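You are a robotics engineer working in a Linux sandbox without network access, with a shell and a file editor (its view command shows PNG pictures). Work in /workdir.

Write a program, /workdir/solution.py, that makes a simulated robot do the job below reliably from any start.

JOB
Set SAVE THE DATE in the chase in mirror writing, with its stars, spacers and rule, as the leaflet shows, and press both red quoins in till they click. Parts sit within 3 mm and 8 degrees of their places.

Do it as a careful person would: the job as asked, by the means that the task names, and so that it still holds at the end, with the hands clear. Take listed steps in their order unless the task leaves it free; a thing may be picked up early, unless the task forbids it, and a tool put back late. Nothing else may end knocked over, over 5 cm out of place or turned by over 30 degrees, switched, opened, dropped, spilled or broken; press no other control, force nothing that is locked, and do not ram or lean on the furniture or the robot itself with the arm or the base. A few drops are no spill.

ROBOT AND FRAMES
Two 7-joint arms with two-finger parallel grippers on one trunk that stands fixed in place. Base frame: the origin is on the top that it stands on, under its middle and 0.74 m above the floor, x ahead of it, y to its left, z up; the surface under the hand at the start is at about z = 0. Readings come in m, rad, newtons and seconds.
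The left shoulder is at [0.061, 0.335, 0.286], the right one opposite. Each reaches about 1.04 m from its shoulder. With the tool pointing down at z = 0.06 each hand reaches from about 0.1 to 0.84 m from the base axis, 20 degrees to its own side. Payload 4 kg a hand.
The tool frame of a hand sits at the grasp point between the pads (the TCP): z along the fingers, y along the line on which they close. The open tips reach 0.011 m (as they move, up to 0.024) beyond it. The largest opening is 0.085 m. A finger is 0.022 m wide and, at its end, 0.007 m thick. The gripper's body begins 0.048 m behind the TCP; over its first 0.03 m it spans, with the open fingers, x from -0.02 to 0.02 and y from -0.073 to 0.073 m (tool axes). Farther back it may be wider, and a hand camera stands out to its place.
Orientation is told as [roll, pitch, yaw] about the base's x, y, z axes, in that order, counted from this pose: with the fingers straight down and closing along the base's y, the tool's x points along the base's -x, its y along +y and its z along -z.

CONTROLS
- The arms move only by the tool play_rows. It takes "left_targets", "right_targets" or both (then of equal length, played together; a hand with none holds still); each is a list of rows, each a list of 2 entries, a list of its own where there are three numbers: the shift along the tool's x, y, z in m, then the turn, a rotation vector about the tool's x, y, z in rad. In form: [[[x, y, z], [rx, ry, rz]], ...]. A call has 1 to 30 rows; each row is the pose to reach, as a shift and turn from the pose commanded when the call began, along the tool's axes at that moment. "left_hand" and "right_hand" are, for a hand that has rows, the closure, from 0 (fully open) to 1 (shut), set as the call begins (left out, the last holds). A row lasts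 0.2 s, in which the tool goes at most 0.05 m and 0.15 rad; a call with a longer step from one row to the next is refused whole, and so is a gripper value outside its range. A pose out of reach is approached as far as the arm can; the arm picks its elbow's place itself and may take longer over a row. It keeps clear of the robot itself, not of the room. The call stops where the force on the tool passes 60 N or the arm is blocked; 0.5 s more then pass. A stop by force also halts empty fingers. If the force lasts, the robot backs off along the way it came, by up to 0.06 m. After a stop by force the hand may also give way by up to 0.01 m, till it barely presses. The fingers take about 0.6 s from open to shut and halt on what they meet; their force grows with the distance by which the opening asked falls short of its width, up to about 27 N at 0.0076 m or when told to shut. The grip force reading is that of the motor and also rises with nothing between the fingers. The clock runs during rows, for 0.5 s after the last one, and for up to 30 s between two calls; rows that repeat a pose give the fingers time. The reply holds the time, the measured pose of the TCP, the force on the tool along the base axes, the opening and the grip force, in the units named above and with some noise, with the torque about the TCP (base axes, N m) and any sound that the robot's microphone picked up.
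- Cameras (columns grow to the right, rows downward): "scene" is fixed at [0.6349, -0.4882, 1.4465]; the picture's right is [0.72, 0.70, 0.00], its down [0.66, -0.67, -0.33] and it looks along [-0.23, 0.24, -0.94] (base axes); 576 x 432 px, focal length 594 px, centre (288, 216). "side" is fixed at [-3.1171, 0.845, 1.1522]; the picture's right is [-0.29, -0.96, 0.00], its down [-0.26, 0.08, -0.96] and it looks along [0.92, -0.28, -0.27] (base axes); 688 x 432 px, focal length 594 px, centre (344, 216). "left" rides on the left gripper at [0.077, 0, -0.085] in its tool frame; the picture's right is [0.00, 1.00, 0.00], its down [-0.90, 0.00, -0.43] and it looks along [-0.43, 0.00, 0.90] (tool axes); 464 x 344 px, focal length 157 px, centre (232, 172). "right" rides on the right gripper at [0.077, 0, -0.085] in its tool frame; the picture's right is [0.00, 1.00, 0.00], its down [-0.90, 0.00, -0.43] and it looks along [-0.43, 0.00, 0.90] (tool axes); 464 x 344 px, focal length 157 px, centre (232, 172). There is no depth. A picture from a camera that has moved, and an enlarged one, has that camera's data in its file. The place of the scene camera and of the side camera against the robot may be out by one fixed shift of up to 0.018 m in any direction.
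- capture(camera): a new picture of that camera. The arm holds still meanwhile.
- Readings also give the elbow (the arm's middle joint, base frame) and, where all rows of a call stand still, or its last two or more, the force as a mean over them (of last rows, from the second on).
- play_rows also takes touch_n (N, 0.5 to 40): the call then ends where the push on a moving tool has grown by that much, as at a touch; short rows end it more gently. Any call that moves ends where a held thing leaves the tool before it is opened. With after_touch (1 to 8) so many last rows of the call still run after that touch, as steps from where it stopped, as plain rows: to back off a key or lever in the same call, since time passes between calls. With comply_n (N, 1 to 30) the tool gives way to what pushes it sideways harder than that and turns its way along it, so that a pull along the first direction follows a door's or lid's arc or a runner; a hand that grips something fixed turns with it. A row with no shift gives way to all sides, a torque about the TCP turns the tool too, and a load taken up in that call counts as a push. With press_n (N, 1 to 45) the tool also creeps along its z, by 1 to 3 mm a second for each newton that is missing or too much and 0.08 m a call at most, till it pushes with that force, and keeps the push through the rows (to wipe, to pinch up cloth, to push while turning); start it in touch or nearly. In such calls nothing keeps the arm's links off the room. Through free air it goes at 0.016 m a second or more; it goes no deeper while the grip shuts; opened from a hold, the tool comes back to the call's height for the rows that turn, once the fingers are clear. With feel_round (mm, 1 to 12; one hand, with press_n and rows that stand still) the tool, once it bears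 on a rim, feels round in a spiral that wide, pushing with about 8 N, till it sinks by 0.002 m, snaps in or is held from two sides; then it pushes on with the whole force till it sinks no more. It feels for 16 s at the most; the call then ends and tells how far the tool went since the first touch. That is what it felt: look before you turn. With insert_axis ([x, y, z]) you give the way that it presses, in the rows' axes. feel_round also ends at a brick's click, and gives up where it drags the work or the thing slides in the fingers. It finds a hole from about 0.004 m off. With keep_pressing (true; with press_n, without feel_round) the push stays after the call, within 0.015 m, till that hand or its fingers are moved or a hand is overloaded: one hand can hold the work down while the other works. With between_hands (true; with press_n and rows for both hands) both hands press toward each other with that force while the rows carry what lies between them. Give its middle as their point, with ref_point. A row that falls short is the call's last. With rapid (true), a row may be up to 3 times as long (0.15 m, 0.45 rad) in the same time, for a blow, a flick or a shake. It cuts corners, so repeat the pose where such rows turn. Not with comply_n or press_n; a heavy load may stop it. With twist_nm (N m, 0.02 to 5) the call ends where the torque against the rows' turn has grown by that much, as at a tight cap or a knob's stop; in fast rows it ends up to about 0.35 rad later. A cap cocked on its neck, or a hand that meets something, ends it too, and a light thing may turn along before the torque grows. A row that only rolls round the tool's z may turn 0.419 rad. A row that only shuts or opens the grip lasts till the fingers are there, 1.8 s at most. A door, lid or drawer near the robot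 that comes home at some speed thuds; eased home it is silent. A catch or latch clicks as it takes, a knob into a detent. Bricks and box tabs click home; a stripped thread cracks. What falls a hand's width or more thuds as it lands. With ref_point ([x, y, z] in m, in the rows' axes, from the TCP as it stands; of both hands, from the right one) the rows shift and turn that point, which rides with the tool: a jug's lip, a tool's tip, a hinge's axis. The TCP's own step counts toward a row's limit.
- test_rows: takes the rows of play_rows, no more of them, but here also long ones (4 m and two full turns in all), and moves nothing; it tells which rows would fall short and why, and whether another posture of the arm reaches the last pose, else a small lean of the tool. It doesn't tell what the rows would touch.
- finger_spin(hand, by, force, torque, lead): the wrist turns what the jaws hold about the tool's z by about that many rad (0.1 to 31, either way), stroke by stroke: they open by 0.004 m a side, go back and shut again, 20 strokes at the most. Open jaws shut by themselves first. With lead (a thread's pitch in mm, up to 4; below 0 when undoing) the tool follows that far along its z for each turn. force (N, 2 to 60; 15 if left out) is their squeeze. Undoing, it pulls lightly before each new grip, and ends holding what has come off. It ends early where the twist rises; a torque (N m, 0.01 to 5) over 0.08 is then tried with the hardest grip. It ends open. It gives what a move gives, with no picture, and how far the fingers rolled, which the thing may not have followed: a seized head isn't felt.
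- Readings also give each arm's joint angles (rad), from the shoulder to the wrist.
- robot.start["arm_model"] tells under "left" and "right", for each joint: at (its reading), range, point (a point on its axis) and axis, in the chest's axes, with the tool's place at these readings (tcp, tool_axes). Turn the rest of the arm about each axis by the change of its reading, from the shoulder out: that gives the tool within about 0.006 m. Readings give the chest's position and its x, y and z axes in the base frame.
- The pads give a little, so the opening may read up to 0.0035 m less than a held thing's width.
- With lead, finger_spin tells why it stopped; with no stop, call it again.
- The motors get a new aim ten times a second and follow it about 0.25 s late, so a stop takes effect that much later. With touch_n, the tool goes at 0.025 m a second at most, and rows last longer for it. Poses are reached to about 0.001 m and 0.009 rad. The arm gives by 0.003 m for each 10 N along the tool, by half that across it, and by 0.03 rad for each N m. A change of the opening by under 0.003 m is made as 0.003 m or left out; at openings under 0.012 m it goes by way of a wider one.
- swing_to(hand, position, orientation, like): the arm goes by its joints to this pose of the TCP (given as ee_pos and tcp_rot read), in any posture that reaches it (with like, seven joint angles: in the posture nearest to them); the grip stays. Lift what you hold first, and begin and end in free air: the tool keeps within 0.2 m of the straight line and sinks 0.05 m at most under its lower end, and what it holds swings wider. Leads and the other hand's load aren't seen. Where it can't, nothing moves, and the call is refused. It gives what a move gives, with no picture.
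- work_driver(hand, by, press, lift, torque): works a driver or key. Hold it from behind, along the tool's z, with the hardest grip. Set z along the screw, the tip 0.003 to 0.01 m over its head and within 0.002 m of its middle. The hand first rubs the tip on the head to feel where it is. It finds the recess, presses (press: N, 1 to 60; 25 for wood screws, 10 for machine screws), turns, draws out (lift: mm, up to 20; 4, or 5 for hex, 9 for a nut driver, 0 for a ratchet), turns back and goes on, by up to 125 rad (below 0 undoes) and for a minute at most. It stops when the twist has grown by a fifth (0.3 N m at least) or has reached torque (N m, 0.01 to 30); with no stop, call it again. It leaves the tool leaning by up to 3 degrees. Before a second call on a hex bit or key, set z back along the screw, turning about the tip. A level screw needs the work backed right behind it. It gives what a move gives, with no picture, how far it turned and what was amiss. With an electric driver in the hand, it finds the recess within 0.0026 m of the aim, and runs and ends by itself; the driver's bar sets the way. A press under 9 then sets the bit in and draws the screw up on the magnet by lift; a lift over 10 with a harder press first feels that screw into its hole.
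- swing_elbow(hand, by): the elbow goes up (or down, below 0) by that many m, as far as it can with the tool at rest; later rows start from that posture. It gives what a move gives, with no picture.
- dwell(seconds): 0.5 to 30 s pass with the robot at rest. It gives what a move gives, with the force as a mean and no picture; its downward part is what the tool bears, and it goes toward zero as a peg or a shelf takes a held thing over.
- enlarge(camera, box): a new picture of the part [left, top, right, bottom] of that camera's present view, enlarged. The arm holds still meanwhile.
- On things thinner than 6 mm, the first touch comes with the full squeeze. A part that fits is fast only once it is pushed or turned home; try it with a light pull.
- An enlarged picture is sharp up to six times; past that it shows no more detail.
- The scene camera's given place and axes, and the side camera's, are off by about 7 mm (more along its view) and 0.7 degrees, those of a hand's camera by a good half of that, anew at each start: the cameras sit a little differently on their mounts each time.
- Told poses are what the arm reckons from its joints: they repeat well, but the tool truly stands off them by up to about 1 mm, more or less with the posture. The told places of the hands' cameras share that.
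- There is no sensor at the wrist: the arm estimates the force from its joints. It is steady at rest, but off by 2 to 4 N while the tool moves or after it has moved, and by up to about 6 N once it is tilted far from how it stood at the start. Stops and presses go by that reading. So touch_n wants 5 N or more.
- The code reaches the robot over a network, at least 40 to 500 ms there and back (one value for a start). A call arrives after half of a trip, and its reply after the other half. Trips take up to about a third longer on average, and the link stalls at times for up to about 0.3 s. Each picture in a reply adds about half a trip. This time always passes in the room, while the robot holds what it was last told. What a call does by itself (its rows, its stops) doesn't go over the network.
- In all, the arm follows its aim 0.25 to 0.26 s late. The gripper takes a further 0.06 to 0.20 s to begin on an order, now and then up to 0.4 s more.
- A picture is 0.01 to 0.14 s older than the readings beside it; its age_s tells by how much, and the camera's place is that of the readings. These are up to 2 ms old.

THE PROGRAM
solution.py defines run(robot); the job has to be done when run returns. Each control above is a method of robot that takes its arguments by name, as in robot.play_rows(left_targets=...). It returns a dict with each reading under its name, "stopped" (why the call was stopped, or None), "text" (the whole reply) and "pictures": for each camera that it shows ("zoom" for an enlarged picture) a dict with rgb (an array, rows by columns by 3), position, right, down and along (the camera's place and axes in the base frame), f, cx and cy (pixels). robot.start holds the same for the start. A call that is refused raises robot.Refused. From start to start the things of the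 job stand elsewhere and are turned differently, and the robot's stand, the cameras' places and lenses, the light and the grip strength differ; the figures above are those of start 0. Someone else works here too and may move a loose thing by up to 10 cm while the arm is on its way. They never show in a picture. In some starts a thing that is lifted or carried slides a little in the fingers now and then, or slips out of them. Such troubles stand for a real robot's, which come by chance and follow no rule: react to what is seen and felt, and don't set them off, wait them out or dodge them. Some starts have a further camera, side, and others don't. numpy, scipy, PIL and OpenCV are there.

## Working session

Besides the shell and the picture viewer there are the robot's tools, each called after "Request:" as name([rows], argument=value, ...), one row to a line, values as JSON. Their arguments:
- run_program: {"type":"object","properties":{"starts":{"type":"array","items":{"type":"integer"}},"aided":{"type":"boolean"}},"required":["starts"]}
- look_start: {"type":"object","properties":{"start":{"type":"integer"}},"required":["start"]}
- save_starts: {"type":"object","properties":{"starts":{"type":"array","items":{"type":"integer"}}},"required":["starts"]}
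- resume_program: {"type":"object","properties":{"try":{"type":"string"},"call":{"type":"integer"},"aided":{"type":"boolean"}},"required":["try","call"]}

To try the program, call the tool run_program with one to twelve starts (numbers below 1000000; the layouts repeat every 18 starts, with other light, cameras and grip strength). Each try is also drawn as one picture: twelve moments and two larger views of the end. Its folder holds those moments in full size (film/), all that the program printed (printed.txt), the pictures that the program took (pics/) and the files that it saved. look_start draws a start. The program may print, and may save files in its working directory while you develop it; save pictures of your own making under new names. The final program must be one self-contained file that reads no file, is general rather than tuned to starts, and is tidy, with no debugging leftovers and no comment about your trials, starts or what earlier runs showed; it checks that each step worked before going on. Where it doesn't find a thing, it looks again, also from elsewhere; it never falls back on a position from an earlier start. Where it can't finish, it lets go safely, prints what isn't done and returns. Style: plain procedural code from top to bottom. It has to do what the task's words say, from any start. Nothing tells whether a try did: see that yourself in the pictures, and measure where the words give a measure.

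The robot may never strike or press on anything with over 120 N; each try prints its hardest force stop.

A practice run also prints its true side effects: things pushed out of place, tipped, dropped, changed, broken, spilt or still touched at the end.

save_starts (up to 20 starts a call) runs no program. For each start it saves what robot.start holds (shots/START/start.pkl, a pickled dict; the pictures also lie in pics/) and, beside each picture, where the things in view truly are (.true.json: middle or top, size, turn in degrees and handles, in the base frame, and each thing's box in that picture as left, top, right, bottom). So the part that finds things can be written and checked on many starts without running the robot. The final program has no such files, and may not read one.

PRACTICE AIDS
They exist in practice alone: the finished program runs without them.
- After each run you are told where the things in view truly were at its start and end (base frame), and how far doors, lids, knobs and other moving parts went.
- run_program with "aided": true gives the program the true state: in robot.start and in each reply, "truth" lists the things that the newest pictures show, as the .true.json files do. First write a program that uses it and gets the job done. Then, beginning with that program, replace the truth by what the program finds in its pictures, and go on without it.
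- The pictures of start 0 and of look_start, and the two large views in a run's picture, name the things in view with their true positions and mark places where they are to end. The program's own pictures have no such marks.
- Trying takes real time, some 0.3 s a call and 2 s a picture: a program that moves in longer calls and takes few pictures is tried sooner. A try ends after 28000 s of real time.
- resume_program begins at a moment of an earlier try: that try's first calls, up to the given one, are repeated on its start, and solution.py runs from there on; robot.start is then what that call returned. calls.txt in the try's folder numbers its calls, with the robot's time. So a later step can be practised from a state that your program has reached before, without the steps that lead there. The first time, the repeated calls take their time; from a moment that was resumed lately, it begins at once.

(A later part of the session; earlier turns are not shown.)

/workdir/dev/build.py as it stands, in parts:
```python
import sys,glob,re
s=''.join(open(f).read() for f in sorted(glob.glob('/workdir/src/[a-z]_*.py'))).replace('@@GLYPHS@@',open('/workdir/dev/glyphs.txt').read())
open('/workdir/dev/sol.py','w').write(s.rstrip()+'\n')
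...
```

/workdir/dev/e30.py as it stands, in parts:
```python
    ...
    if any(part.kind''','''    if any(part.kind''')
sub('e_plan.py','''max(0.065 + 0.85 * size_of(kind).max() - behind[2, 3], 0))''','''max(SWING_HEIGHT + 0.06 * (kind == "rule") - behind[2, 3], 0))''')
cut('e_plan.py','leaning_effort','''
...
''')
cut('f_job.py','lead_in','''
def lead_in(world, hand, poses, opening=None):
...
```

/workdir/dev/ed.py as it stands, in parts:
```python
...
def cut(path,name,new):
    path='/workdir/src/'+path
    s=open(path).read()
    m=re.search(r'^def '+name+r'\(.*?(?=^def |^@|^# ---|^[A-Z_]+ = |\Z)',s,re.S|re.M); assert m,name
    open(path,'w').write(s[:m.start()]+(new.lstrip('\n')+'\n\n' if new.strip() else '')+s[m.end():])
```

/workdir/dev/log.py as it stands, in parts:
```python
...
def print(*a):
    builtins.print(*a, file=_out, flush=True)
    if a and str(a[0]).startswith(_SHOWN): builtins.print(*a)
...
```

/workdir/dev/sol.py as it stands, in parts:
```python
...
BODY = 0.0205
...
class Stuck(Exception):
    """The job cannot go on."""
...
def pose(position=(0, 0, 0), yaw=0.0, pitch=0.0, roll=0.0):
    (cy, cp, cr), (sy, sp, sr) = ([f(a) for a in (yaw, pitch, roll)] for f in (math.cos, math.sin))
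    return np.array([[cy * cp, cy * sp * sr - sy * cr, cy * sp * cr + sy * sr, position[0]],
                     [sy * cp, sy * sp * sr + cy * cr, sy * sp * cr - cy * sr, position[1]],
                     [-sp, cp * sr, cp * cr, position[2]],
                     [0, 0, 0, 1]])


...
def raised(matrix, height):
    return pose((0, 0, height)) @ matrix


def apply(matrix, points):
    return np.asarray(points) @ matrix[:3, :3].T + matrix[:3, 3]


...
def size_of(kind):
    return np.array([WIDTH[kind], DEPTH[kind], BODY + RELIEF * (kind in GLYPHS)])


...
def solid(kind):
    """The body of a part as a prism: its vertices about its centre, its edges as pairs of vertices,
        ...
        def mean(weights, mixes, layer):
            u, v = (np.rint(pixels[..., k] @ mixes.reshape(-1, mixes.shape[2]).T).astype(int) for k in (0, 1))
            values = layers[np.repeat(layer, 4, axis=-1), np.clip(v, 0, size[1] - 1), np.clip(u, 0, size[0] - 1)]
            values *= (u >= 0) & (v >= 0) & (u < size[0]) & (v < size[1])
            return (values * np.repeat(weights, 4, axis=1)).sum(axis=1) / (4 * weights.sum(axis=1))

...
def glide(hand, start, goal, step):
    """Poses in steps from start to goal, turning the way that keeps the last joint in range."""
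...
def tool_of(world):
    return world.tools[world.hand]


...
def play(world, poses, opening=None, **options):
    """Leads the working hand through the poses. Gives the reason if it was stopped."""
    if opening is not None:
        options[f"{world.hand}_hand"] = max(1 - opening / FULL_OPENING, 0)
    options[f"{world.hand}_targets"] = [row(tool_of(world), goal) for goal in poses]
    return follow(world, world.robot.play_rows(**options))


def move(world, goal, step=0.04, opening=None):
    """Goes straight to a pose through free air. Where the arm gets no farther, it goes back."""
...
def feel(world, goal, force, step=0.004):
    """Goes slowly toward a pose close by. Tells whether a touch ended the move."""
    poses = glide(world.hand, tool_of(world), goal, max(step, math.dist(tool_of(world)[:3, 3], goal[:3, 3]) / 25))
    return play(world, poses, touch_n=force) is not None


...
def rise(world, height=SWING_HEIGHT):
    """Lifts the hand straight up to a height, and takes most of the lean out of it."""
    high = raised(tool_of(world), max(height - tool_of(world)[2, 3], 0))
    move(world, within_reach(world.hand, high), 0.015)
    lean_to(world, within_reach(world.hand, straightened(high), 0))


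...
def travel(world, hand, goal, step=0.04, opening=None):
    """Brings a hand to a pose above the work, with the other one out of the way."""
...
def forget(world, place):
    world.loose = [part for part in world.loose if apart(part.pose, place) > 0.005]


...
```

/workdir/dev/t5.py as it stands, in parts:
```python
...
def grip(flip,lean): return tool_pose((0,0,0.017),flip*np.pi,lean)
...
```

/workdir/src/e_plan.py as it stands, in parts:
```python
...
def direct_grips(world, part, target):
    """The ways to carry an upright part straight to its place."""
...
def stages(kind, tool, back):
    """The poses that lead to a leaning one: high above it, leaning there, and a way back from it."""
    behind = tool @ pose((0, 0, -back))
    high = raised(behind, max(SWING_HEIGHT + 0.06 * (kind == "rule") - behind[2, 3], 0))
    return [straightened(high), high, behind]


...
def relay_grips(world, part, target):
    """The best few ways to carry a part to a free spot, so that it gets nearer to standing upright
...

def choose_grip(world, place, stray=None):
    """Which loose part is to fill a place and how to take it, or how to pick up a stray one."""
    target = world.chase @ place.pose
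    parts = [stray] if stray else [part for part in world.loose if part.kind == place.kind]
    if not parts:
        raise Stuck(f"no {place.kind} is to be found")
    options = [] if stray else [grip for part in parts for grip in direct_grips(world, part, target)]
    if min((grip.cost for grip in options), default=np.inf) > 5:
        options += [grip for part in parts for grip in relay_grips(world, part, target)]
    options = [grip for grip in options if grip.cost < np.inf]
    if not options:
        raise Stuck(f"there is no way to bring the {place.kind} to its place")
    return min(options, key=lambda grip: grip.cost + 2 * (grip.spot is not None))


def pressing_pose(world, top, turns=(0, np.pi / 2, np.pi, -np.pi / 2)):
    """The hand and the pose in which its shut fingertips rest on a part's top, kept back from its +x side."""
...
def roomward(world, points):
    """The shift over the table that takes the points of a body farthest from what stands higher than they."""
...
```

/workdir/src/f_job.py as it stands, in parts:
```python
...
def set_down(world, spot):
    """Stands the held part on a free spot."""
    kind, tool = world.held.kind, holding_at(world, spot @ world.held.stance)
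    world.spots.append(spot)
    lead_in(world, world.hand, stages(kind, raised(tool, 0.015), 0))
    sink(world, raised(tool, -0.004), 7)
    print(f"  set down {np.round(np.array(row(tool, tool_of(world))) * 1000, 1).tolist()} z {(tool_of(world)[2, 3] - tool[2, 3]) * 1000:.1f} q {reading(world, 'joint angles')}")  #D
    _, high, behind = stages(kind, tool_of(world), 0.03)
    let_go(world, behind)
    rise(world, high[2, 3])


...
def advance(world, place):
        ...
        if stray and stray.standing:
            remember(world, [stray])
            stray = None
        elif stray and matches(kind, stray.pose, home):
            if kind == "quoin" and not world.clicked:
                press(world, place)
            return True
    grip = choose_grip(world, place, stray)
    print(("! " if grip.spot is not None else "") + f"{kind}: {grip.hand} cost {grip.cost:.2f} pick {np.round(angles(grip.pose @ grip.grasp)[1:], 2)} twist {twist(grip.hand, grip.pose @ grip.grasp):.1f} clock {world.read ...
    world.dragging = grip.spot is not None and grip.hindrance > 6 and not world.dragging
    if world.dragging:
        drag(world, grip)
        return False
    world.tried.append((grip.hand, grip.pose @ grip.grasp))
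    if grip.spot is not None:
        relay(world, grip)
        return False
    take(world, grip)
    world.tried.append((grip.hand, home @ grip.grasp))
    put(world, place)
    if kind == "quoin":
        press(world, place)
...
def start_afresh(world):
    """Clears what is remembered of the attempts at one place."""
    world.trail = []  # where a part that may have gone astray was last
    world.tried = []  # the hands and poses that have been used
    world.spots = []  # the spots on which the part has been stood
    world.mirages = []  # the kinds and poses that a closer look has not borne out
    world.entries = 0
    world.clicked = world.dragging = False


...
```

View /workdir/v/a.png

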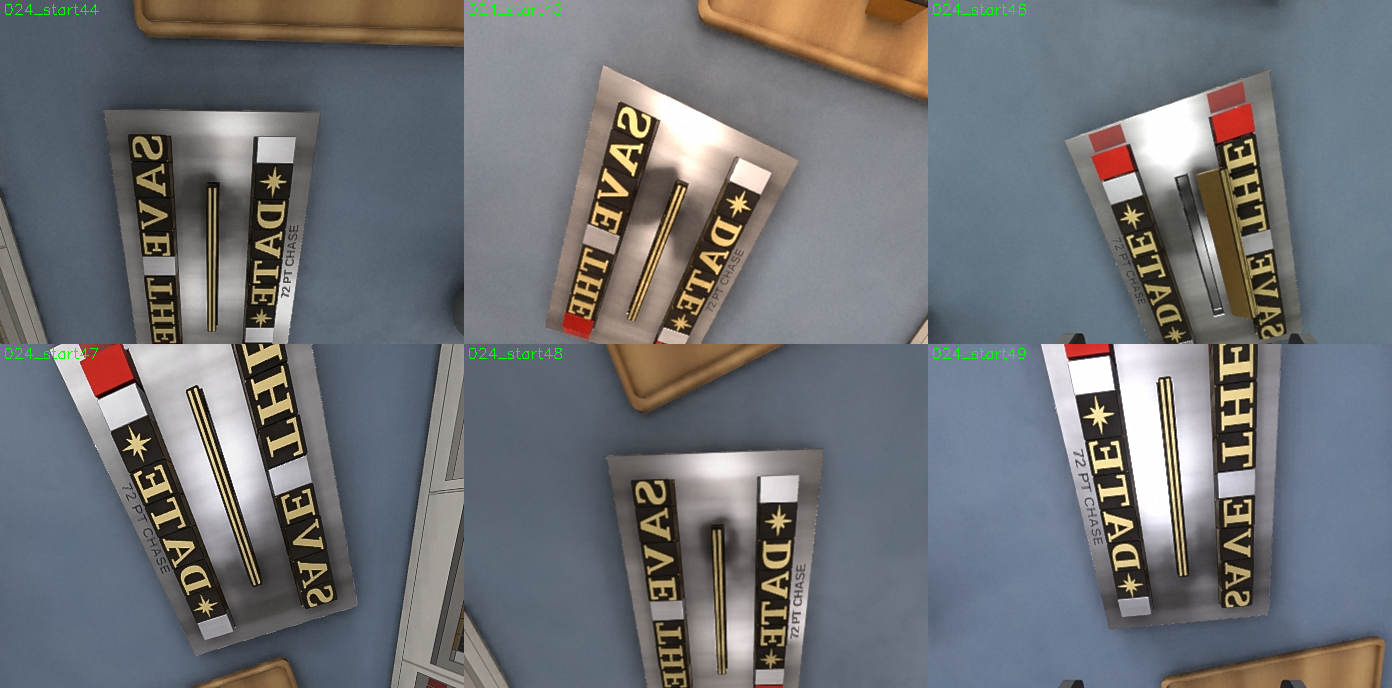

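```bash
cd /workdir && cat > dev/e32.py <<'EOF'
import sys; sys.path.insert(0,'/workdir/dev')
from ed import *
cut('e_plan.py','choose_grip','''
def choose_grip(world, place, stray=None):
    """Which loose part is to fill a place and how to take it, or how to pick up a stray one.
    Gives None if the stray one cannot be gripped as it lies."""
    target = world.chase @ place.pose
    parts = [stray] if stray else [part for part in world.loose if part.kind == place.kind]
    if not parts:
        raise Stuck(f"no {place.kind} is to be found")
    options = [] if stray else [grip for part in parts for grip in direct_grips(world, part, target)]
    if min((grip.cost for grip in options), default=np.inf) > 5:
        options += [grip for part in parts for grip in relay_grips(world, part, target)]
    options = [grip for grip in options if grip.cost < np.inf]
    if not options and not stray:
        raise Stuck(f"there is no way to bring the {place.kind} to its place")
    return min(options, key=lambda grip: grip.cost + 2 * (grip.spot is not None), default=None)
''')
cut('f_job.py','drag','''
def drag(world, part):
    """Draws a hemmed-in part toward more room, with the shut fingertips pressed on its top."""
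    body = solid(part.kind)
    points = apply(part.pose @ pose((0, 0, -BODY / 2)), (body.on_edges @ body.vertices).reshape(-1, 3))
    x, y = max((part.pose[:2, :3] * size_of(part.kind)).T, key=np.linalg.norm)
    top = pose((*points.mean(axis=0)[:2], points[:, 2].max()), math.atan2(y, x))
    forget(world, part.pose)
    shift = roomward(world, points)
    hand, goal = pressing_pose(world, top, (0, np.pi))
    world.trail = [top[:3, 3] + shift]
    travel(world, hand, raised(goal, 0.04), opening=0)
    move(world, raised(goal, 0.012))
    touched = feel(world, raised(goal, -np.ptp(points[:, 2])), 6, 0.003)
    print(f"! drag {np.round(shift, 3)} touched {touched} z {(tool_of(world)[2, 3] - goal[2, 3]) * 1000:.1f}")  #D
    if touched:
        play(world, glide(hand, tool_of(world), pose(shift) @ tool_of(world), 0.002), press_n=8)
    rise(world)
''')
s=open('/workdir/src/f_job.py').read()
a=s.index('    print(("! " if grip.spot is not None else "")'); b=s.index('\n',a)+1
line=s[a:b]; s=s[:a]+s[b:]
s=s.replace('''    world.dragging = grip.spot is not None and grip.hindrance > 6 and not world.dragging
    if world.dragging:
        drag(world, grip)
        return False
''','''    if grip is None or (grip.spot is not None and grip.hindrance > 6 + 3 * world.drags):
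        print(f"! hindrance {grip and grip.hindrance}")  #D
        world.drags += 1
        drag(world, stray or grip)
        return False
    world.drags = 0
'''+line)
s=s.replace('''    world.entries = 0
    world.clicked = world.dragging = False''','''    world.entries = 0  # how often the part has been brought to its place
    world.drags = 0  # how often it has been dragged since the last grip
    world.clicked = False''')
s=s.replace('stages(kind, raised(tool, 0.015), 0))','stages(kind, raised(tool, 0.04), 0))')
open('/workdir/src/f_job.py','w').write(s)
EOF
python3 dev/e32.py; python3 dev/build.py dev/log.py; cat runs/02*/log.txt | grep "set down" | sed 's/.* z \([-0-9.]*\) q.*/\1/' | sort -n | awk '{a[NR]=$1} END{print NR; for(i=1;i<=5;i++) printf a[i]" "; print ""; for(i=NR-12;i<=NR;i++) printf a[i]" "}'
```

```text
225
-1.5 -1.4 -1.1 -1.0 -1.0 
1.7 1.7 1.7 1.9 1.9 2.0 2.2 2.5 3.1 3.1 6.1 20.4 20.5 
```

Request:
run_program(starts=[50,51,52,53,54,55,56,57])

```text
start 50: the program ran to its end; ended at 618 s after 367 calls; force stops 0; side effects: none; picture: runs/025_start50/film.png
truly, at the start (base frame, m): type chase middle [0.242, 0.181, 0.009], turned -5.0 degrees; letter s block middle [0.32, -0.111, 0.017], turned -104.0 degrees; letter a block middle [0.285, 0.487, 0.017], turned -94.0 degrees; letter v block middle [0.404, 0.404, 0.017], turned -104.0 degrees; letter e block middle [0.415, 0.461, 0.017], turned -100.0 degrees; spacer block middle [0.269, -0.039, 0.015], turned -95.0 degrees; letter t block middle [0.306, -0.167, 0.017], turned -110.0 degrees; letter h block middle [0.293, -0.223, 0.017], turned -103.0 degrees; letter e block middle [0.37, -0.183, 0.017], turned -105.0 degrees; spacer block middle [0.339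, 0.417, 0.015], turned -102.0 degrees; star block middle [0.361, 0.531, 0.017], turned -96.0 degrees; letter d block middle [0.398, -0.07, 0.017], turned -112.0 degrees; letter a block middle [0.35, 0.474, 0.017], turned -107.0 degrees; letter t block middle [0.229, -0.208, 0.017], turned -97.0 degrees; letter e block middle [0.263, 0.373, 0.017], turned -107.0 degrees; star block middle [0.334, -0.054, 0.017], turned -95.0 degrees
truly, at the end (base frame, m): type chase middle [0.242, 0.181, 0.009], turned -5.0 degrees; letter s block middle [0.327, 0.216, 0.02], turned -5.0 degrees; letter a block middle [0.308, 0.217, 0.02], turned -5.0 degrees; letter v block middle [0.285, 0.219, 0.02], turned -5.0 degrees; letter e block middle [0.184, 0.229, 0.02], turned -5.0 degrees; spacer block middle [0.246, 0.223, 0.018], turned 175.0 degrees; letter t block middle [0.228, 0.225, 0.02], turned -5.0 degrees; letter h block middle [0.205, 0.227, 0.02], turned -5.0 degrees; letter e block middle [0.264, 0.222, 0.02], turned -5.0 degrees; spacer block middle [0.319, 0.132, 0.018], turned 175.0 degrees; star block middle [0.194, 0.144, 0.02], turned -5.0 degrees; letter d block middle [0.278, 0.136, 0.02], turned -5.0 degrees; letter a block middle [0.256, 0.138, 0.02], turned -5.0 degrees; letter t block middle [0.235, 0.14, 0.02], turned -5.0 degrees; letter e block middle [0.215, 0.142, 0.02], turned -5.0 degrees; star block middle [0.3, 0.134, 0.02], turned -5.0 degrees
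! 553.8 heard: snap
! 606.9 heard: snap
END real 886 pictures 93

start 51: the program ran to its end; ended at 996 s after 462 calls; force stops 0; side effects: none; picture: runs/025_start51/film.png
truly, at the start (base frame, m): type chase middle [0.216, 0.05, 0.009], turned -20.0 degrees; letter s block middle [0.36, -0.214, 0.017], turned -91.0 degrees; letter a block middle [0.26, 0.383, 0.017], turned -64.0 degrees; letter v block middle [0.403, 0.37, 0.017], turned -74.0 degrees; letter e block middle [0.385, 0.425, 0.017], turned -70.0 degrees; spacer block middle [0.296, -0.155, 0.015], turned -82.0 degrees; letter t block middle [0.359, -0.272, 0.017], turned -97.0 degrees; letter h block middle [0.358, -0.33, 0.017], turned -91.0 degrees; letter e block middle [0.425, -0.274, 0.017], turned -92.0 degrees; spacer block middle [0.341, 0.349, 0.015], turned -73.0 degrees; star block middle [0.304, 0.459, 0.017], turned -67.0 degrees; letter d block middle [0.428, -0.158, 0.017], turned -100.0 degrees; letter a block middle [0.322, 0.404, 0.017], turned -77.0 degrees; letter t block middle [0.292, -0.329, 0.017], turned -85.0 degrees; letter e block middle [0.297, 0.273, 0.017], turned -78.0 degrees; star block middle [0.362, -0.156, 0.017], turned -83.0 degrees
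truly, at the end (base frame, m): type chase middle [0.216, 0.05, 0.009], turned -20.0 degrees; letter s block middle [0.307, 0.061, 0.02], turned -20.0 degrees; letter a block middle [0.219, 0.004, 0.02], turned -20.0 degrees; letter v block middle [0.268, 0.076, 0.02], turned -20.0 degrees; letter e block middle [0.172, 0.111, 0.02], turned -20.0 degrees; spacer block middle [0.23, 0.089, 0.018], turned -20.0 degrees; letter t block middle [0.213, 0.096, 0.02], turned -20.0 degrees; letter h block middle [0.192, 0.104, 0.02], turned -20.0 degrees; letter e block middle [0.247, 0.083, 0.02], turned -20.0 degrees; spacer block middle [0.278, -0.017, 0.018], turned -20.0 degrees; star block middle [0.26, -0.01, 0.02], turned -20.0 degrees; letter d block middle [0.24, -0.003, 0.02], turned -20.0 degrees; letter a block middle [0.289, 0.068, 0.02], turned -20.0 degrees; letter t block middle [0.198, 0.011, 0.02], turned -20.0 degrees; letter e block middle [0.18, 0.019, 0.02], turned -20.0 degrees; star block middle [0.16, 0.026, 0.02], turned -20.0 degrees
! mishap at 169.8: the V has slipped out of the fingers
! inspect V at [0.385 0.318] views 5 score 1.22 pos [0.385 0.318 0.026] up [-0. -0.  1.] strangers [[0.385, 0.318, 0.026]]
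! V: left cost 2.15 pick [-0.1  0. ] twist 0.5 clock 188.4 relay steps 0 to [0.42 0.02 0.  ] lean -0.10 twist -1.6
! inspect V at [0.422 0.021] views 5 score 1.26 pos [0.421 0.021 0.021] up [ 0. -0.  1.] strangers [[0.422, 0.021, 0.021]]
! mishap at 319.8: the E has slipped out of the fingers
! inspect E at [ 0.386 -0.19 ] views 5 score 1.09 pos [ 0.386 -0.19   0.026] up [0. 0. 1.] strangers [[0.386, -0.19, 0.026]]
! mishap at 471.9: the E is not where it was
! inspect E at [0.358 0.474] views 5 score 1.25 pos [0.358 0.474 0.026] up [-0.  0.  1.] strangers [[0.358, 0.474, 0.026]]
! mishap at 768.9: the star has slipped out of the fingers
! inspect star at [ 0.361 -0.158] views 5 score 1.08 pos [ 0.361 -0.158  0.026] up [-0.  0.  1.] strangers [[0.361, -0.158, 0.026]]
! 928.2 heard: snap
! 975.6 heard: snap
END real 1248 pictures 122

start 52: the program ran to its end; ended at 750 s after 363 calls; force stops 0; side effects: none; picture: runs/025_start52/film.png
truly, at the start (base frame, m): type chase middle [0.294, -0.024, 0.009], turned -1.0 degrees; letter s block middle [0.304, -0.306, 0.017], turned -72.0 degrees; letter a block middle [0.275, 0.308, 0.017], turned -86.0 degrees; letter v block middle [0.404, 0.244, 0.017], turned -95.0 degrees; letter e block middle [0.407, 0.301, 0.017], turned -92.0 degrees; spacer block middle [0.223, -0.271, 0.015], turned -63.0 degrees; letter t block middle [0.322, -0.361, 0.017], turned -78.0 degrees; letter h block middle [0.34, -0.416, 0.017], turned -71.0 degrees; letter e block middle [0.385, -0.34, 0.017], turned -73.0 degrees; spacer block middle [0.338, 0.247, 0.015], turned -94.0 degrees; star block middle [0.344, 0.363, 0.017], turned -88.0 degrees; letter d block middle [0.348, -0.23, 0.017], turned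 -80.0 degrees; letter a block middle [0.341, 0.305, 0.017], turned -99.0 degrees; letter t block middle [0.277, -0.436, 0.017], turned -65.0 degrees; letter e block middle [0.269, 0.192, 0.017], turned -99.0 degrees; star block middle [0.285, -0.251, 0.017], turned -63.0 degrees
truly, at the end (base frame, m): type chase middle [0.294, -0.024, 0.009], turned -1.0 degrees; letter s block middle [0.376, 0.017, 0.02], turned -1.0 degrees; letter a block middle [0.312, -0.067, 0.02], turned -1.0 degrees; letter v block middle [0.334, 0.017, 0.02], turned -1.0 degrees; letter e block middle [0.313, 0.018, 0.02], turned -1.0 degrees; spacer block middle [0.229, -0.065, 0.018], turned -1.0 degrees; letter t block middle [0.276, 0.019, 0.02], turned -1.0 degrees; letter h block middle [0.254, 0.018, 0.02], turned -1.0 degrees; letter e block middle [0.232, 0.019, 0.02], turned -1.0 degrees; spacer block middle [0.295, 0.018, 0.018], turned -1.0 degrees; star block middle [0.356, -0.067, 0.02], turned -1.0 degrees; letter d block middle [0.334, -0.066, 0.02], turned -1.0 degrees; letter a block middle [0.357, 0.017, 0.02], turned -1.0 degrees; letter t block middle [0.29, -0.066, 0.02], turned -1.0 degrees; letter e block middle [0.27, -0.066, 0.02], turned -1.0 degrees; star block middle [0.249, -0.065, 0.02], turned -1.0 degrees
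! 676.9 heard: snap
! chase doubted [[-0.0005, 0.0008, 0.0], [0.0, 0.0, 0.0017]]
! 735.2 heard: snap
END real 1024 pictures 94

start 53: the program ran to its end; ended at 561 s after 358 calls; force stops 0; side effects: none; picture: runs/025_start53/film.png
truly, at the start (base frame, m): type chase middle [0.361, -0.03, 0.009], turned -101.0 degrees; letter s block middle [0.351, -0.308, 0.017], turned -102.0 degrees; letter a block middle [0.239, 0.301, 0.017], turned -85.0 degrees; letter v block middle [0.368, 0.238, 0.017], turned -95.0 degrees; letter e block middle [0.371, 0.296, 0.017], turned -91.0 degrees; spacer block middle [0.297, -0.238, 0.015], turned -92.0 degrees; letter t block middle [0.339, -0.365, 0.017], turned -108.0 degrees; letter h block middle [0.327, -0.422, 0.017], turned -101.0 degrees; letter e block middle [0.404, -0.378, 0.017], turned -102.0 degrees; spacer block middle [0.302, 0.241, 0.015], turned -94.0 degrees; star block middle [0.307, 0.356, 0.017], turned -88.0 degrees; letter d block middle [0.427, -0.265, 0.017], turned -110.0 degrees; letter a block middle [0.305, 0.299, 0.017], turned -98.0 degrees; letter t block middle [0.263, -0.409, 0.017], turned -95.0 degrees; letter e block middle [0.234, 0.185, 0.017], turned -99.0 degrees; star block middle [0.362, -0.252, 0.017], turned -93.0 degrees
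truly, at the end (base frame, m): type chase middle [0.361, -0.03, 0.009], turned -101.0 degrees; letter s block middle [0.386, -0.118, 0.02], turned -101.0 degrees; letter a block middle [0.316, -0.04, 0.02], turned -101.0 degrees; letter v block middle [0.394, -0.077, 0.02], turned -101.0 degrees; letter e block middle [0.398, -0.056, 0.02], turned -101.0 degrees; spacer block middle [0.303, -0.102, 0.018], turned -101.0 degrees; letter t block middle [0.405, -0.02, 0.02], turned -101.0 degrees; letter h block middle [0.409, 0.002, 0.02], turned -101.0 degrees; letter e block middle [0.414, 0.023, 0.02], turned -101.0 degrees; spacer block middle [0.402, -0.039, 0.018], turned -101.0 degrees; star block middle [0.328, 0.022, 0.02], turned -101.0 degrees; letter d block middle [0.312, -0.062, 0.02], turned -101.0 degrees; letter a block middle [0.39, -0.1, 0.02], turned -101.0 degrees; letter t block middle [0.32, -0.019, 0.02], turned -101.0 degrees; letter e block middle [0.324, 0.001, 0.02], turned -101.0 degrees; star block middle [0.307, -0.083, 0.02], turned -101.0 degrees
! mishap at 171.2: the spacer is not where it was
! inspect spacer at [0.357 0.321] views 5 score 0.87 pos [0.357 0.321 0.026] up [-0.  0.  1.] strangers [[0.357, 0.321, 0.026]]
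! 509.6 heard: snap
! 547.9 heard: snap
END real 840 pictures 99

start 54: the program ran to its end; ended at 625 s after 381 calls; force stops 0; side effects: none; picture: runs/025_start54/film.png
truly, at the start (base frame, m): type chase middle [0.281, -0.154, 0.009], turned -132.0 degrees; letter s block middle [0.435, -0.353, 0.017], turned -58.0 degrees; letter a block middle [0.087, 0.081, 0.017], turned -38.0 degrees; letter v block middle [0.222, 0.133, 0.017], turned -48.0 degrees; letter e block middle [0.181, 0.174, 0.017], turned -44.0 degrees; spacer block middle [0.348, -0.34, 0.015], turned -48.0 degrees; letter t block middle [0.466, -0.402, 0.017], turned -63.0 degrees; letter h block middle [0.498, -0.451, 0.017], turned -57.0 degrees; letter e block middle [0.522, -0.366, 0.017], turned -58.0 degrees; spacer block middle [0.175, 0.087, 0.015], turned -46.0 degrees; star block middle [0.093, 0.169, 0.017], turned -40.0 degrees; letter d block middle [0.459, -0.269, 0.017], turned -66.0 degrees; letter a block middle [0.134, 0.128, 0.017], turned -51.0 degrees; letter t block middle [0.442, -0.486, 0.017], turned -51.0 degrees; letter e block middle [0.169, -0.001, 0.017], turned -51.0 degrees; star block middle [0.404, -0.304, 0.017], turned -49.0 degrees
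truly, at the end (base frame, m): type chase middle [0.281, -0.154, 0.009], turned -132.0 degrees; letter s block middle [0.258, -0.243, 0.02], turned -132.0 degrees; letter a block middle [0.271, -0.229, 0.02], turned -132.0 degrees; letter v block middle [0.286, -0.211, 0.02], turned -132.0 degrees; letter e block middle [0.266, -0.109, 0.02], turned -132.0 degrees; spacer block middle [0.292, -0.078, 0.018], turned 48.0 degrees; letter t block middle [0.324, -0.169, 0.02], turned -132.0 degrees; letter h block middle [0.34, -0.152, 0.02], turned -132.0 degrees; letter e block middle [0.354, -0.136, 0.02], turned -132.0 degrees; spacer block middle [0.195, -0.187, 0.018], turned 48.0 degrees; star block middle [0.28, -0.093, 0.02], turned -132.0 degrees; letter d block middle [0.223, -0.156, 0.02], turned -132.0 degrees; letter a block middle [0.237, -0.14, 0.02], turned -132.0 degrees; letter t block middle [0.252, -0.123, 0.02], turned -132.0 degrees; letter e block middle [0.3, -0.196, 0.02], turned -132.0 degrees; star block middle [0.208, -0.172, 0.02], turned -132.0 degrees
! 576.0 heard: snap
! 613.3 heard: snap
END real 939 pictures 104

start 55: the program ran to its end; ended at 790 s after 449 calls; force stops 0; side effects: none; picture: runs/025_start55/film.png
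truly, at the start (base frame, m): type chase middle [0.327, -0.04, 0.009], turned -169.0 degrees; letter s block middle [0.404, -0.248, 0.017], turned -90.0 degrees; letter a block middle [0.26, 0.252, 0.017], turned -68.0 degrees; letter v block middle [0.402, 0.229, 0.017], turned -78.0 degrees; letter e block middle [0.387, 0.285, 0.017], turned -74.0 degrees; spacer block middle [0.337, -0.191, 0.015], turned -80.0 degrees; letter t block middle [0.404, -0.306, 0.017], turned -95.0 degrees; letter h block middle [0.405, -0.364, 0.017], turned -89.0 degrees; letter e block middle [0.47, -0.305, 0.017], turned -90.0 degrees; spacer block middle [0.338, 0.213, 0.015], turned -76.0 degrees; star block middle [0.309, 0.325, 0.017], turned -71.0 degrees; letter d block middle [0.469, -0.189, 0.017], turned -98.0 degrees; letter a block middle [0.323, 0.269, 0.017], turned -81.0 degrees; letter t block middle [0.339, -0.365, 0.017], turned -83.0 degrees; letter e block middle [0.289, 0.14, 0.017], turned -82.0 degrees; star block middle [0.403, -0.19, 0.017], turned -81.0 degrees
truly, at the end (base frame, m): type chase middle [0.327, -0.04, 0.009], turned -169.0 degrees; letter s block middle [0.254, -0.096, 0.02], turned -169.0 degrees; letter a block middle [0.301, -0.001, 0.02], turned -169.0 degrees; letter v block middle [0.295, -0.088, 0.02], turned -169.0 degrees; letter e block middle [0.342, 0.006, 0.02], turned -169.0 degrees; spacer block middle [0.334, -0.081, 0.018], turned -169.0 degrees; letter t block middle [0.352, -0.078, 0.02], turned -169.0 degrees; letter h block middle [0.374, -0.073, 0.02], turned -169.0 degrees; letter e block middle [0.316, -0.084, 0.02], turned -169.0 degrees; spacer block middle [0.239, -0.014, 0.018], turned 11.0 degrees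; star block middle [0.363, 0.01, 0.02], turned -169.0 degrees; letter d block middle [0.279, -0.006, 0.02], turned -169.0 degrees; letter a block middle [0.273, -0.093, 0.02], turned -169.0 degrees; letter t block middle [0.322, 0.002, 0.02], turned -169.0 degrees; letter e block middle [0.395, -0.069, 0.02], turned -169.0 degrees; star block middle [0.258, -0.01, 0.02], turned -169.0 degrees
! mishap at 168.0: the E has slipped out of the fingers
! inspect E at [ 0.317 -0.058] views 5 score 1.12 pos [ 0.315 -0.024  0.039] up [-0. -0.  1.] strangers []
! E: right cost 1.38 pick [0. 0.] twist 1.2 clock 182.9 relay steps 0 to [0.22 0.06 0.  ] lean -0.00 twist 1.2
! inspect E at [0.22  0.061] views 5 score 1.22 pos [0.221 0.062 0.021] up [-0.  0.  1.] strangers [[0.22, 0.061, 0.021]]
! mishap at 404.5: the star has slipped out of the fingers
! inspect star at [0.292 0.206] views 5 score 1.12 pos [0.292 0.206 0.026] up [-0.  0.  1.] strangers [[0.292, 0.206, 0.026]]
! mishap at 489.4: the A has slipped out of the fingers
! inspect A at [0.261 0.247] views 5 score 1.31 pos [0.261 0.247 0.026] up [0. 0. 1.] strangers [[0.261, 0.247, 0.026]]
! mishap at 645.1: the spacer is not where it was
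! inspect spacer at [0.273 0.196] views 5 score 0.53 pos [0.256 0.146 0.039] up [0.01 0.38 0.93] strangers []
! 733.0 heard: snap
! 773.9 heard: snap
END real 1044 pictures 122

start 56: the program ran to its end; ended at 624 s after 370 calls; force stops 0; side effects: none; picture: runs/025_start56/film.png
truly, at the start (base frame, m): type chase middle [0.274, 0.022, 0.009], turned -173.0 degrees; letter s block middle [0.316, -0.221, 0.017], turned -72.0 degrees; letter a block middle [0.239, 0.39, 0.017], turned -107.0 degrees; letter v block middle [0.335, 0.282, 0.017], turned -117.0 degrees; letter e block middle [0.359, 0.335, 0.017], turned -114.0 degrees; spacer block middle [0.234, -0.188, 0.015], turned -62.0 degrees; letter t block middle [0.334, -0.276, 0.017], turned -77.0 degrees; letter h block middle [0.353, -0.331, 0.017], turned -71.0 degrees; letter e block middle [0.397, -0.255, 0.017], turned -72.0 degrees; spacer block middle [0.275, 0.309, 0.015], turned -116.0 degrees; star block middle [0.323, 0.415, 0.017], turned -110.0 degrees; letter d block middle [0.36, -0.145, 0.017], turned -80.0 degrees; letter a block middle [0.299, 0.362, 0.017], turned -120.0 degrees; letter t block middle [0.29, -0.352, 0.017], turned -65.0 degrees; letter e block middle [0.19, 0.284, 0.017], turned -121.0 degrees; star block middle [0.297, -0.166, 0.017], turned -63.0 degrees
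truly, at the end (base frame, m): type chase middle [0.274, 0.022, 0.009], turned -173.0 degrees; letter s block middle [0.198, -0.029, 0.02], turned -173.0 degrees; letter a block middle [0.25, 0.061, 0.02], turned -173.0 degrees; letter v block middle [0.24, -0.025, 0.02], turned -173.0 degrees; letter e block middle [0.261, -0.022, 0.02], turned -173.0 degrees; spacer block middle [0.279, -0.02, 0.018], turned 7.0 degrees; letter t block middle [0.297, -0.017, 0.02], turned -173.0 degrees; letter h block middle [0.319, -0.014, 0.02], turned -173.0 degrees; letter e block middle [0.341, -0.011, 0.02], turned -173.0 degrees; spacer block middle [0.187, 0.053, 0.018], turned 7.0 degrees; star block middle [0.313, 0.069, 0.02], turned -173.0 degrees; letter d block middle [0.228, 0.059, 0.02], turned -173.0 degrees; letter a block middle [0.217, -0.027, 0.02], turned -173.0 degrees; letter t block middle [0.272, 0.064, 0.02], turned -173.0 degrees; letter e block middle [0.292, 0.067, 0.02], turned -173.0 degrees; star block middle [0.206, 0.056, 0.02], turned -173.0 degrees
! mishap at 78.7: the S is not where it was
! inspect S at [ 0.259 -0.206] views 5 score 1.29 pos [ 0.259 -0.206  0.026] up [ 0. -0.  1.] strangers [[0.259, -0.206, 0.026]]
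! mishap at 515.2: the rule has moved
! 570.5 heard: snap
! 609.5 heard: snap
END real 929 pictures 100

start 57: the program ran to its end; ended at 612 s after 353 calls; force stops 0; side effects: none; picture: runs/025_start57/film.png
truly, at the start (base frame, m): type chase middle [0.303, 0.065, 0.009], turned -90.0 degrees; letter s block middle [0.349, -0.208, 0.017], turned -89.0 degrees; letter a block middle [0.207, 0.382, 0.017], turned -66.0 degrees; letter v block middle [0.35, 0.364, 0.017], turned -76.0 degrees; letter e block middle [0.334, 0.42, 0.017], turned -73.0 degrees; spacer block middle [0.281, -0.152, 0.015], turned -80.0 degrees; letter t block middle [0.35, -0.266, 0.017], turned -95.0 degrees; letter h block middle [0.352, -0.324, 0.017], turned -88.0 degrees; letter e block middle [0.416, -0.264, 0.017], turned -89.0 degrees; spacer block middle [0.287, 0.345, 0.015], turned -75.0 degrees; star block middle [0.254, 0.457, 0.017], turned -69.0 degrees; letter d block middle [0.413, -0.148, 0.017], turned -97.0 degrees; letter a block middle [0.271, 0.401, 0.017], turned -79.0 degrees; letter t block middle [0.286, -0.326, 0.017], turned -82.0 degrees; letter e block middle [0.24, 0.271, 0.017], turned -80.0 degrees; star block middle [0.347, -0.15, 0.017], turned -80.0 degrees
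truly, at the end (base frame, m): type chase middle [0.303, 0.065, 0.009], turned -90.0 degrees; letter s block middle [0.345, -0.017, 0.02], turned -90.0 degrees; letter a block middle [0.261, 0.046, 0.02], turned -90.0 degrees; letter v block middle [0.345, 0.025, 0.02], turned -90.0 degrees; letter e block middle [0.345, 0.047, 0.02], turned -90.0 degrees; spacer block middle [0.345, 0.065, 0.018], turned -90.0 degrees; letter t block middle [0.345, 0.083, 0.02], turned -90.0 degrees; letter h block middle [0.345, 0.105, 0.02], turned -90.0 degrees; letter e block middle [0.345, 0.127, 0.02], turned -90.0 degrees; spacer block middle [0.261, -0.017, 0.018], turned -90.0 degrees; star block middle [0.261, 0.11, 0.02], turned -90.0 degrees; letter d block middle [0.261, 0.024, 0.02], turned -90.0 degrees; letter a block middle [0.345, 0.002, 0.02], turned -90.0 degrees; letter t block middle [0.261, 0.068, 0.02], turned -90.0 degrees; letter e block middle [0.261, 0.088, 0.02], turned -90.0 degrees; star block middle [0.261, 0.003, 0.02], turned -90.0 degrees
! 556.4 heard: snap
! 596.4 heard: snap
END real 849 pictures 93
```

```bash
cd /workdir && ls && ls src dev runs | head -150 && wc -l src/*.py solution.py
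```

```text
dev
pics
runs
shots
solution.py
src
src_v1
start0
v
dev:
ba1.py
ba2.py
base.py
build.py
cases
cases.py
col.py
dr.py
dr2.py
dr3.py
dr4.py
dr5.py
dr6.py
dr7.py
e30.py
e31.py
e32.py
ed.py
ends.py
found.pkl
geo.py
glyph.py
glyphs.pkl
glyphs.txt
log.py
m1.py
m2.py
m3.py
ml.py
mont.py
outl.py
plans.py
reach.py
replay.py
room.py
short.py
sol.py
src_022
t1.py
t10.py
t11.py
t12.py
t13.py
t2.py
t20.py
t3.py
t4.py
t5.py
t6.py
t7.py
t8.py
t9.py
vw.py
x1.npy
x2.npy
x_drop.py
x_drop2.py
x_drop3.py
x_limit.py
x_q1.py
x_quick.py

runs:
002_start1
003_start1
004_start1
005_start1
006_start1
008_start14
009_start1
010_start1
010_start10
011_start1
011_start10
011_start5
011_start8
012_start10
013_start10
014_start0
014_start11
014_start2
014_start3
014_start4
014_start6
014_start7
014_start9
015_start0
015_start12
015_start13
015_start14
015_start15
015_start16
015_start17
015_start9
016_start19
016_start22
016_start24
016_start27
016_start30
016_start35
017_start0
017_start12
017_start13
017_start15
017_start24
017_start9
018_start1
018_start10
018_start19
018_start22
018_start5
018_start8
019_start1
020_start36
020_start37
020_start38
020_start39
020_start40
020_start41
021_start1
021_start10
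021_start19
021_start42
021_start43
021_start8
022_start44
022_start45
022_start46
022_start47
022_start48
022_start49
023_start44
023_start45
023_start46
023_start47
024_start44
024_start45
024_start46
024_start47
024_start48
024_start49
025_start50
025_start51
025_start52
025_start53
025_start54
025_start55
025_start56
025_start57
   157 src/a_head.py
   378 src/b_see.py
   176 src/b_tell.py
    83 src/c_reach.py
   471 src/d_move.py
   271 src/e_plan.py
   412 src/f_job.py
  2000 solution.py
  3948 total
```

```bash
cd /workdir && cat dev/build.py dev/ends.py && python3 dev/ends.py 025
```

```text
import sys,glob,re
s=''.join(open(f).read() for f in sorted(glob.glob('/workdir/src/[a-z]_*.py'))).replace('@@GLYPHS@@',open('/workdir/dev/glyphs.txt').read())
open('/workdir/dev/sol.py','w').write(s.rstrip()+'\n')
if len(sys.argv)>1:
    if 'clean' in sys.argv: s=''.join(l for l in s.splitlines(True) if not l.rstrip().endswith('#D'))
    extra=''.join(open(f).read() for f in sys.argv[1:] if f!='clean')
    open('/workdir/solution.py','w').write(s.rstrip()+'\n'+extra)
"python3 dev/ends.py runprefix : the first review picture of each try"
import sys,glob,cv2,numpy as np
sys.path.insert(0,'/workdir/dev')
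from vw import load,montage
ims=[]
for d in sorted(glob.glob(f'/workdir/runs/{sys.argv[1]}_*')):
    L=load(d.split('/')[-1])
    es=[e for e in L if e['tag']=='look_from' and e['done']==19] or L[-1:]
    m=np.ascontiguousarray(cv2.imdecode(es[0]['jpg'],1)[...,::-1]); m=cv2.resize(m,(464,344),interpolation=cv2.INTER_AREA)
    cv2.putText(m,d.split('/')[-1],(3,14),0,0.5,(0,255,0),1); ims.append(m)
montage(ims,3 if len(ims)<7 else 4)
```

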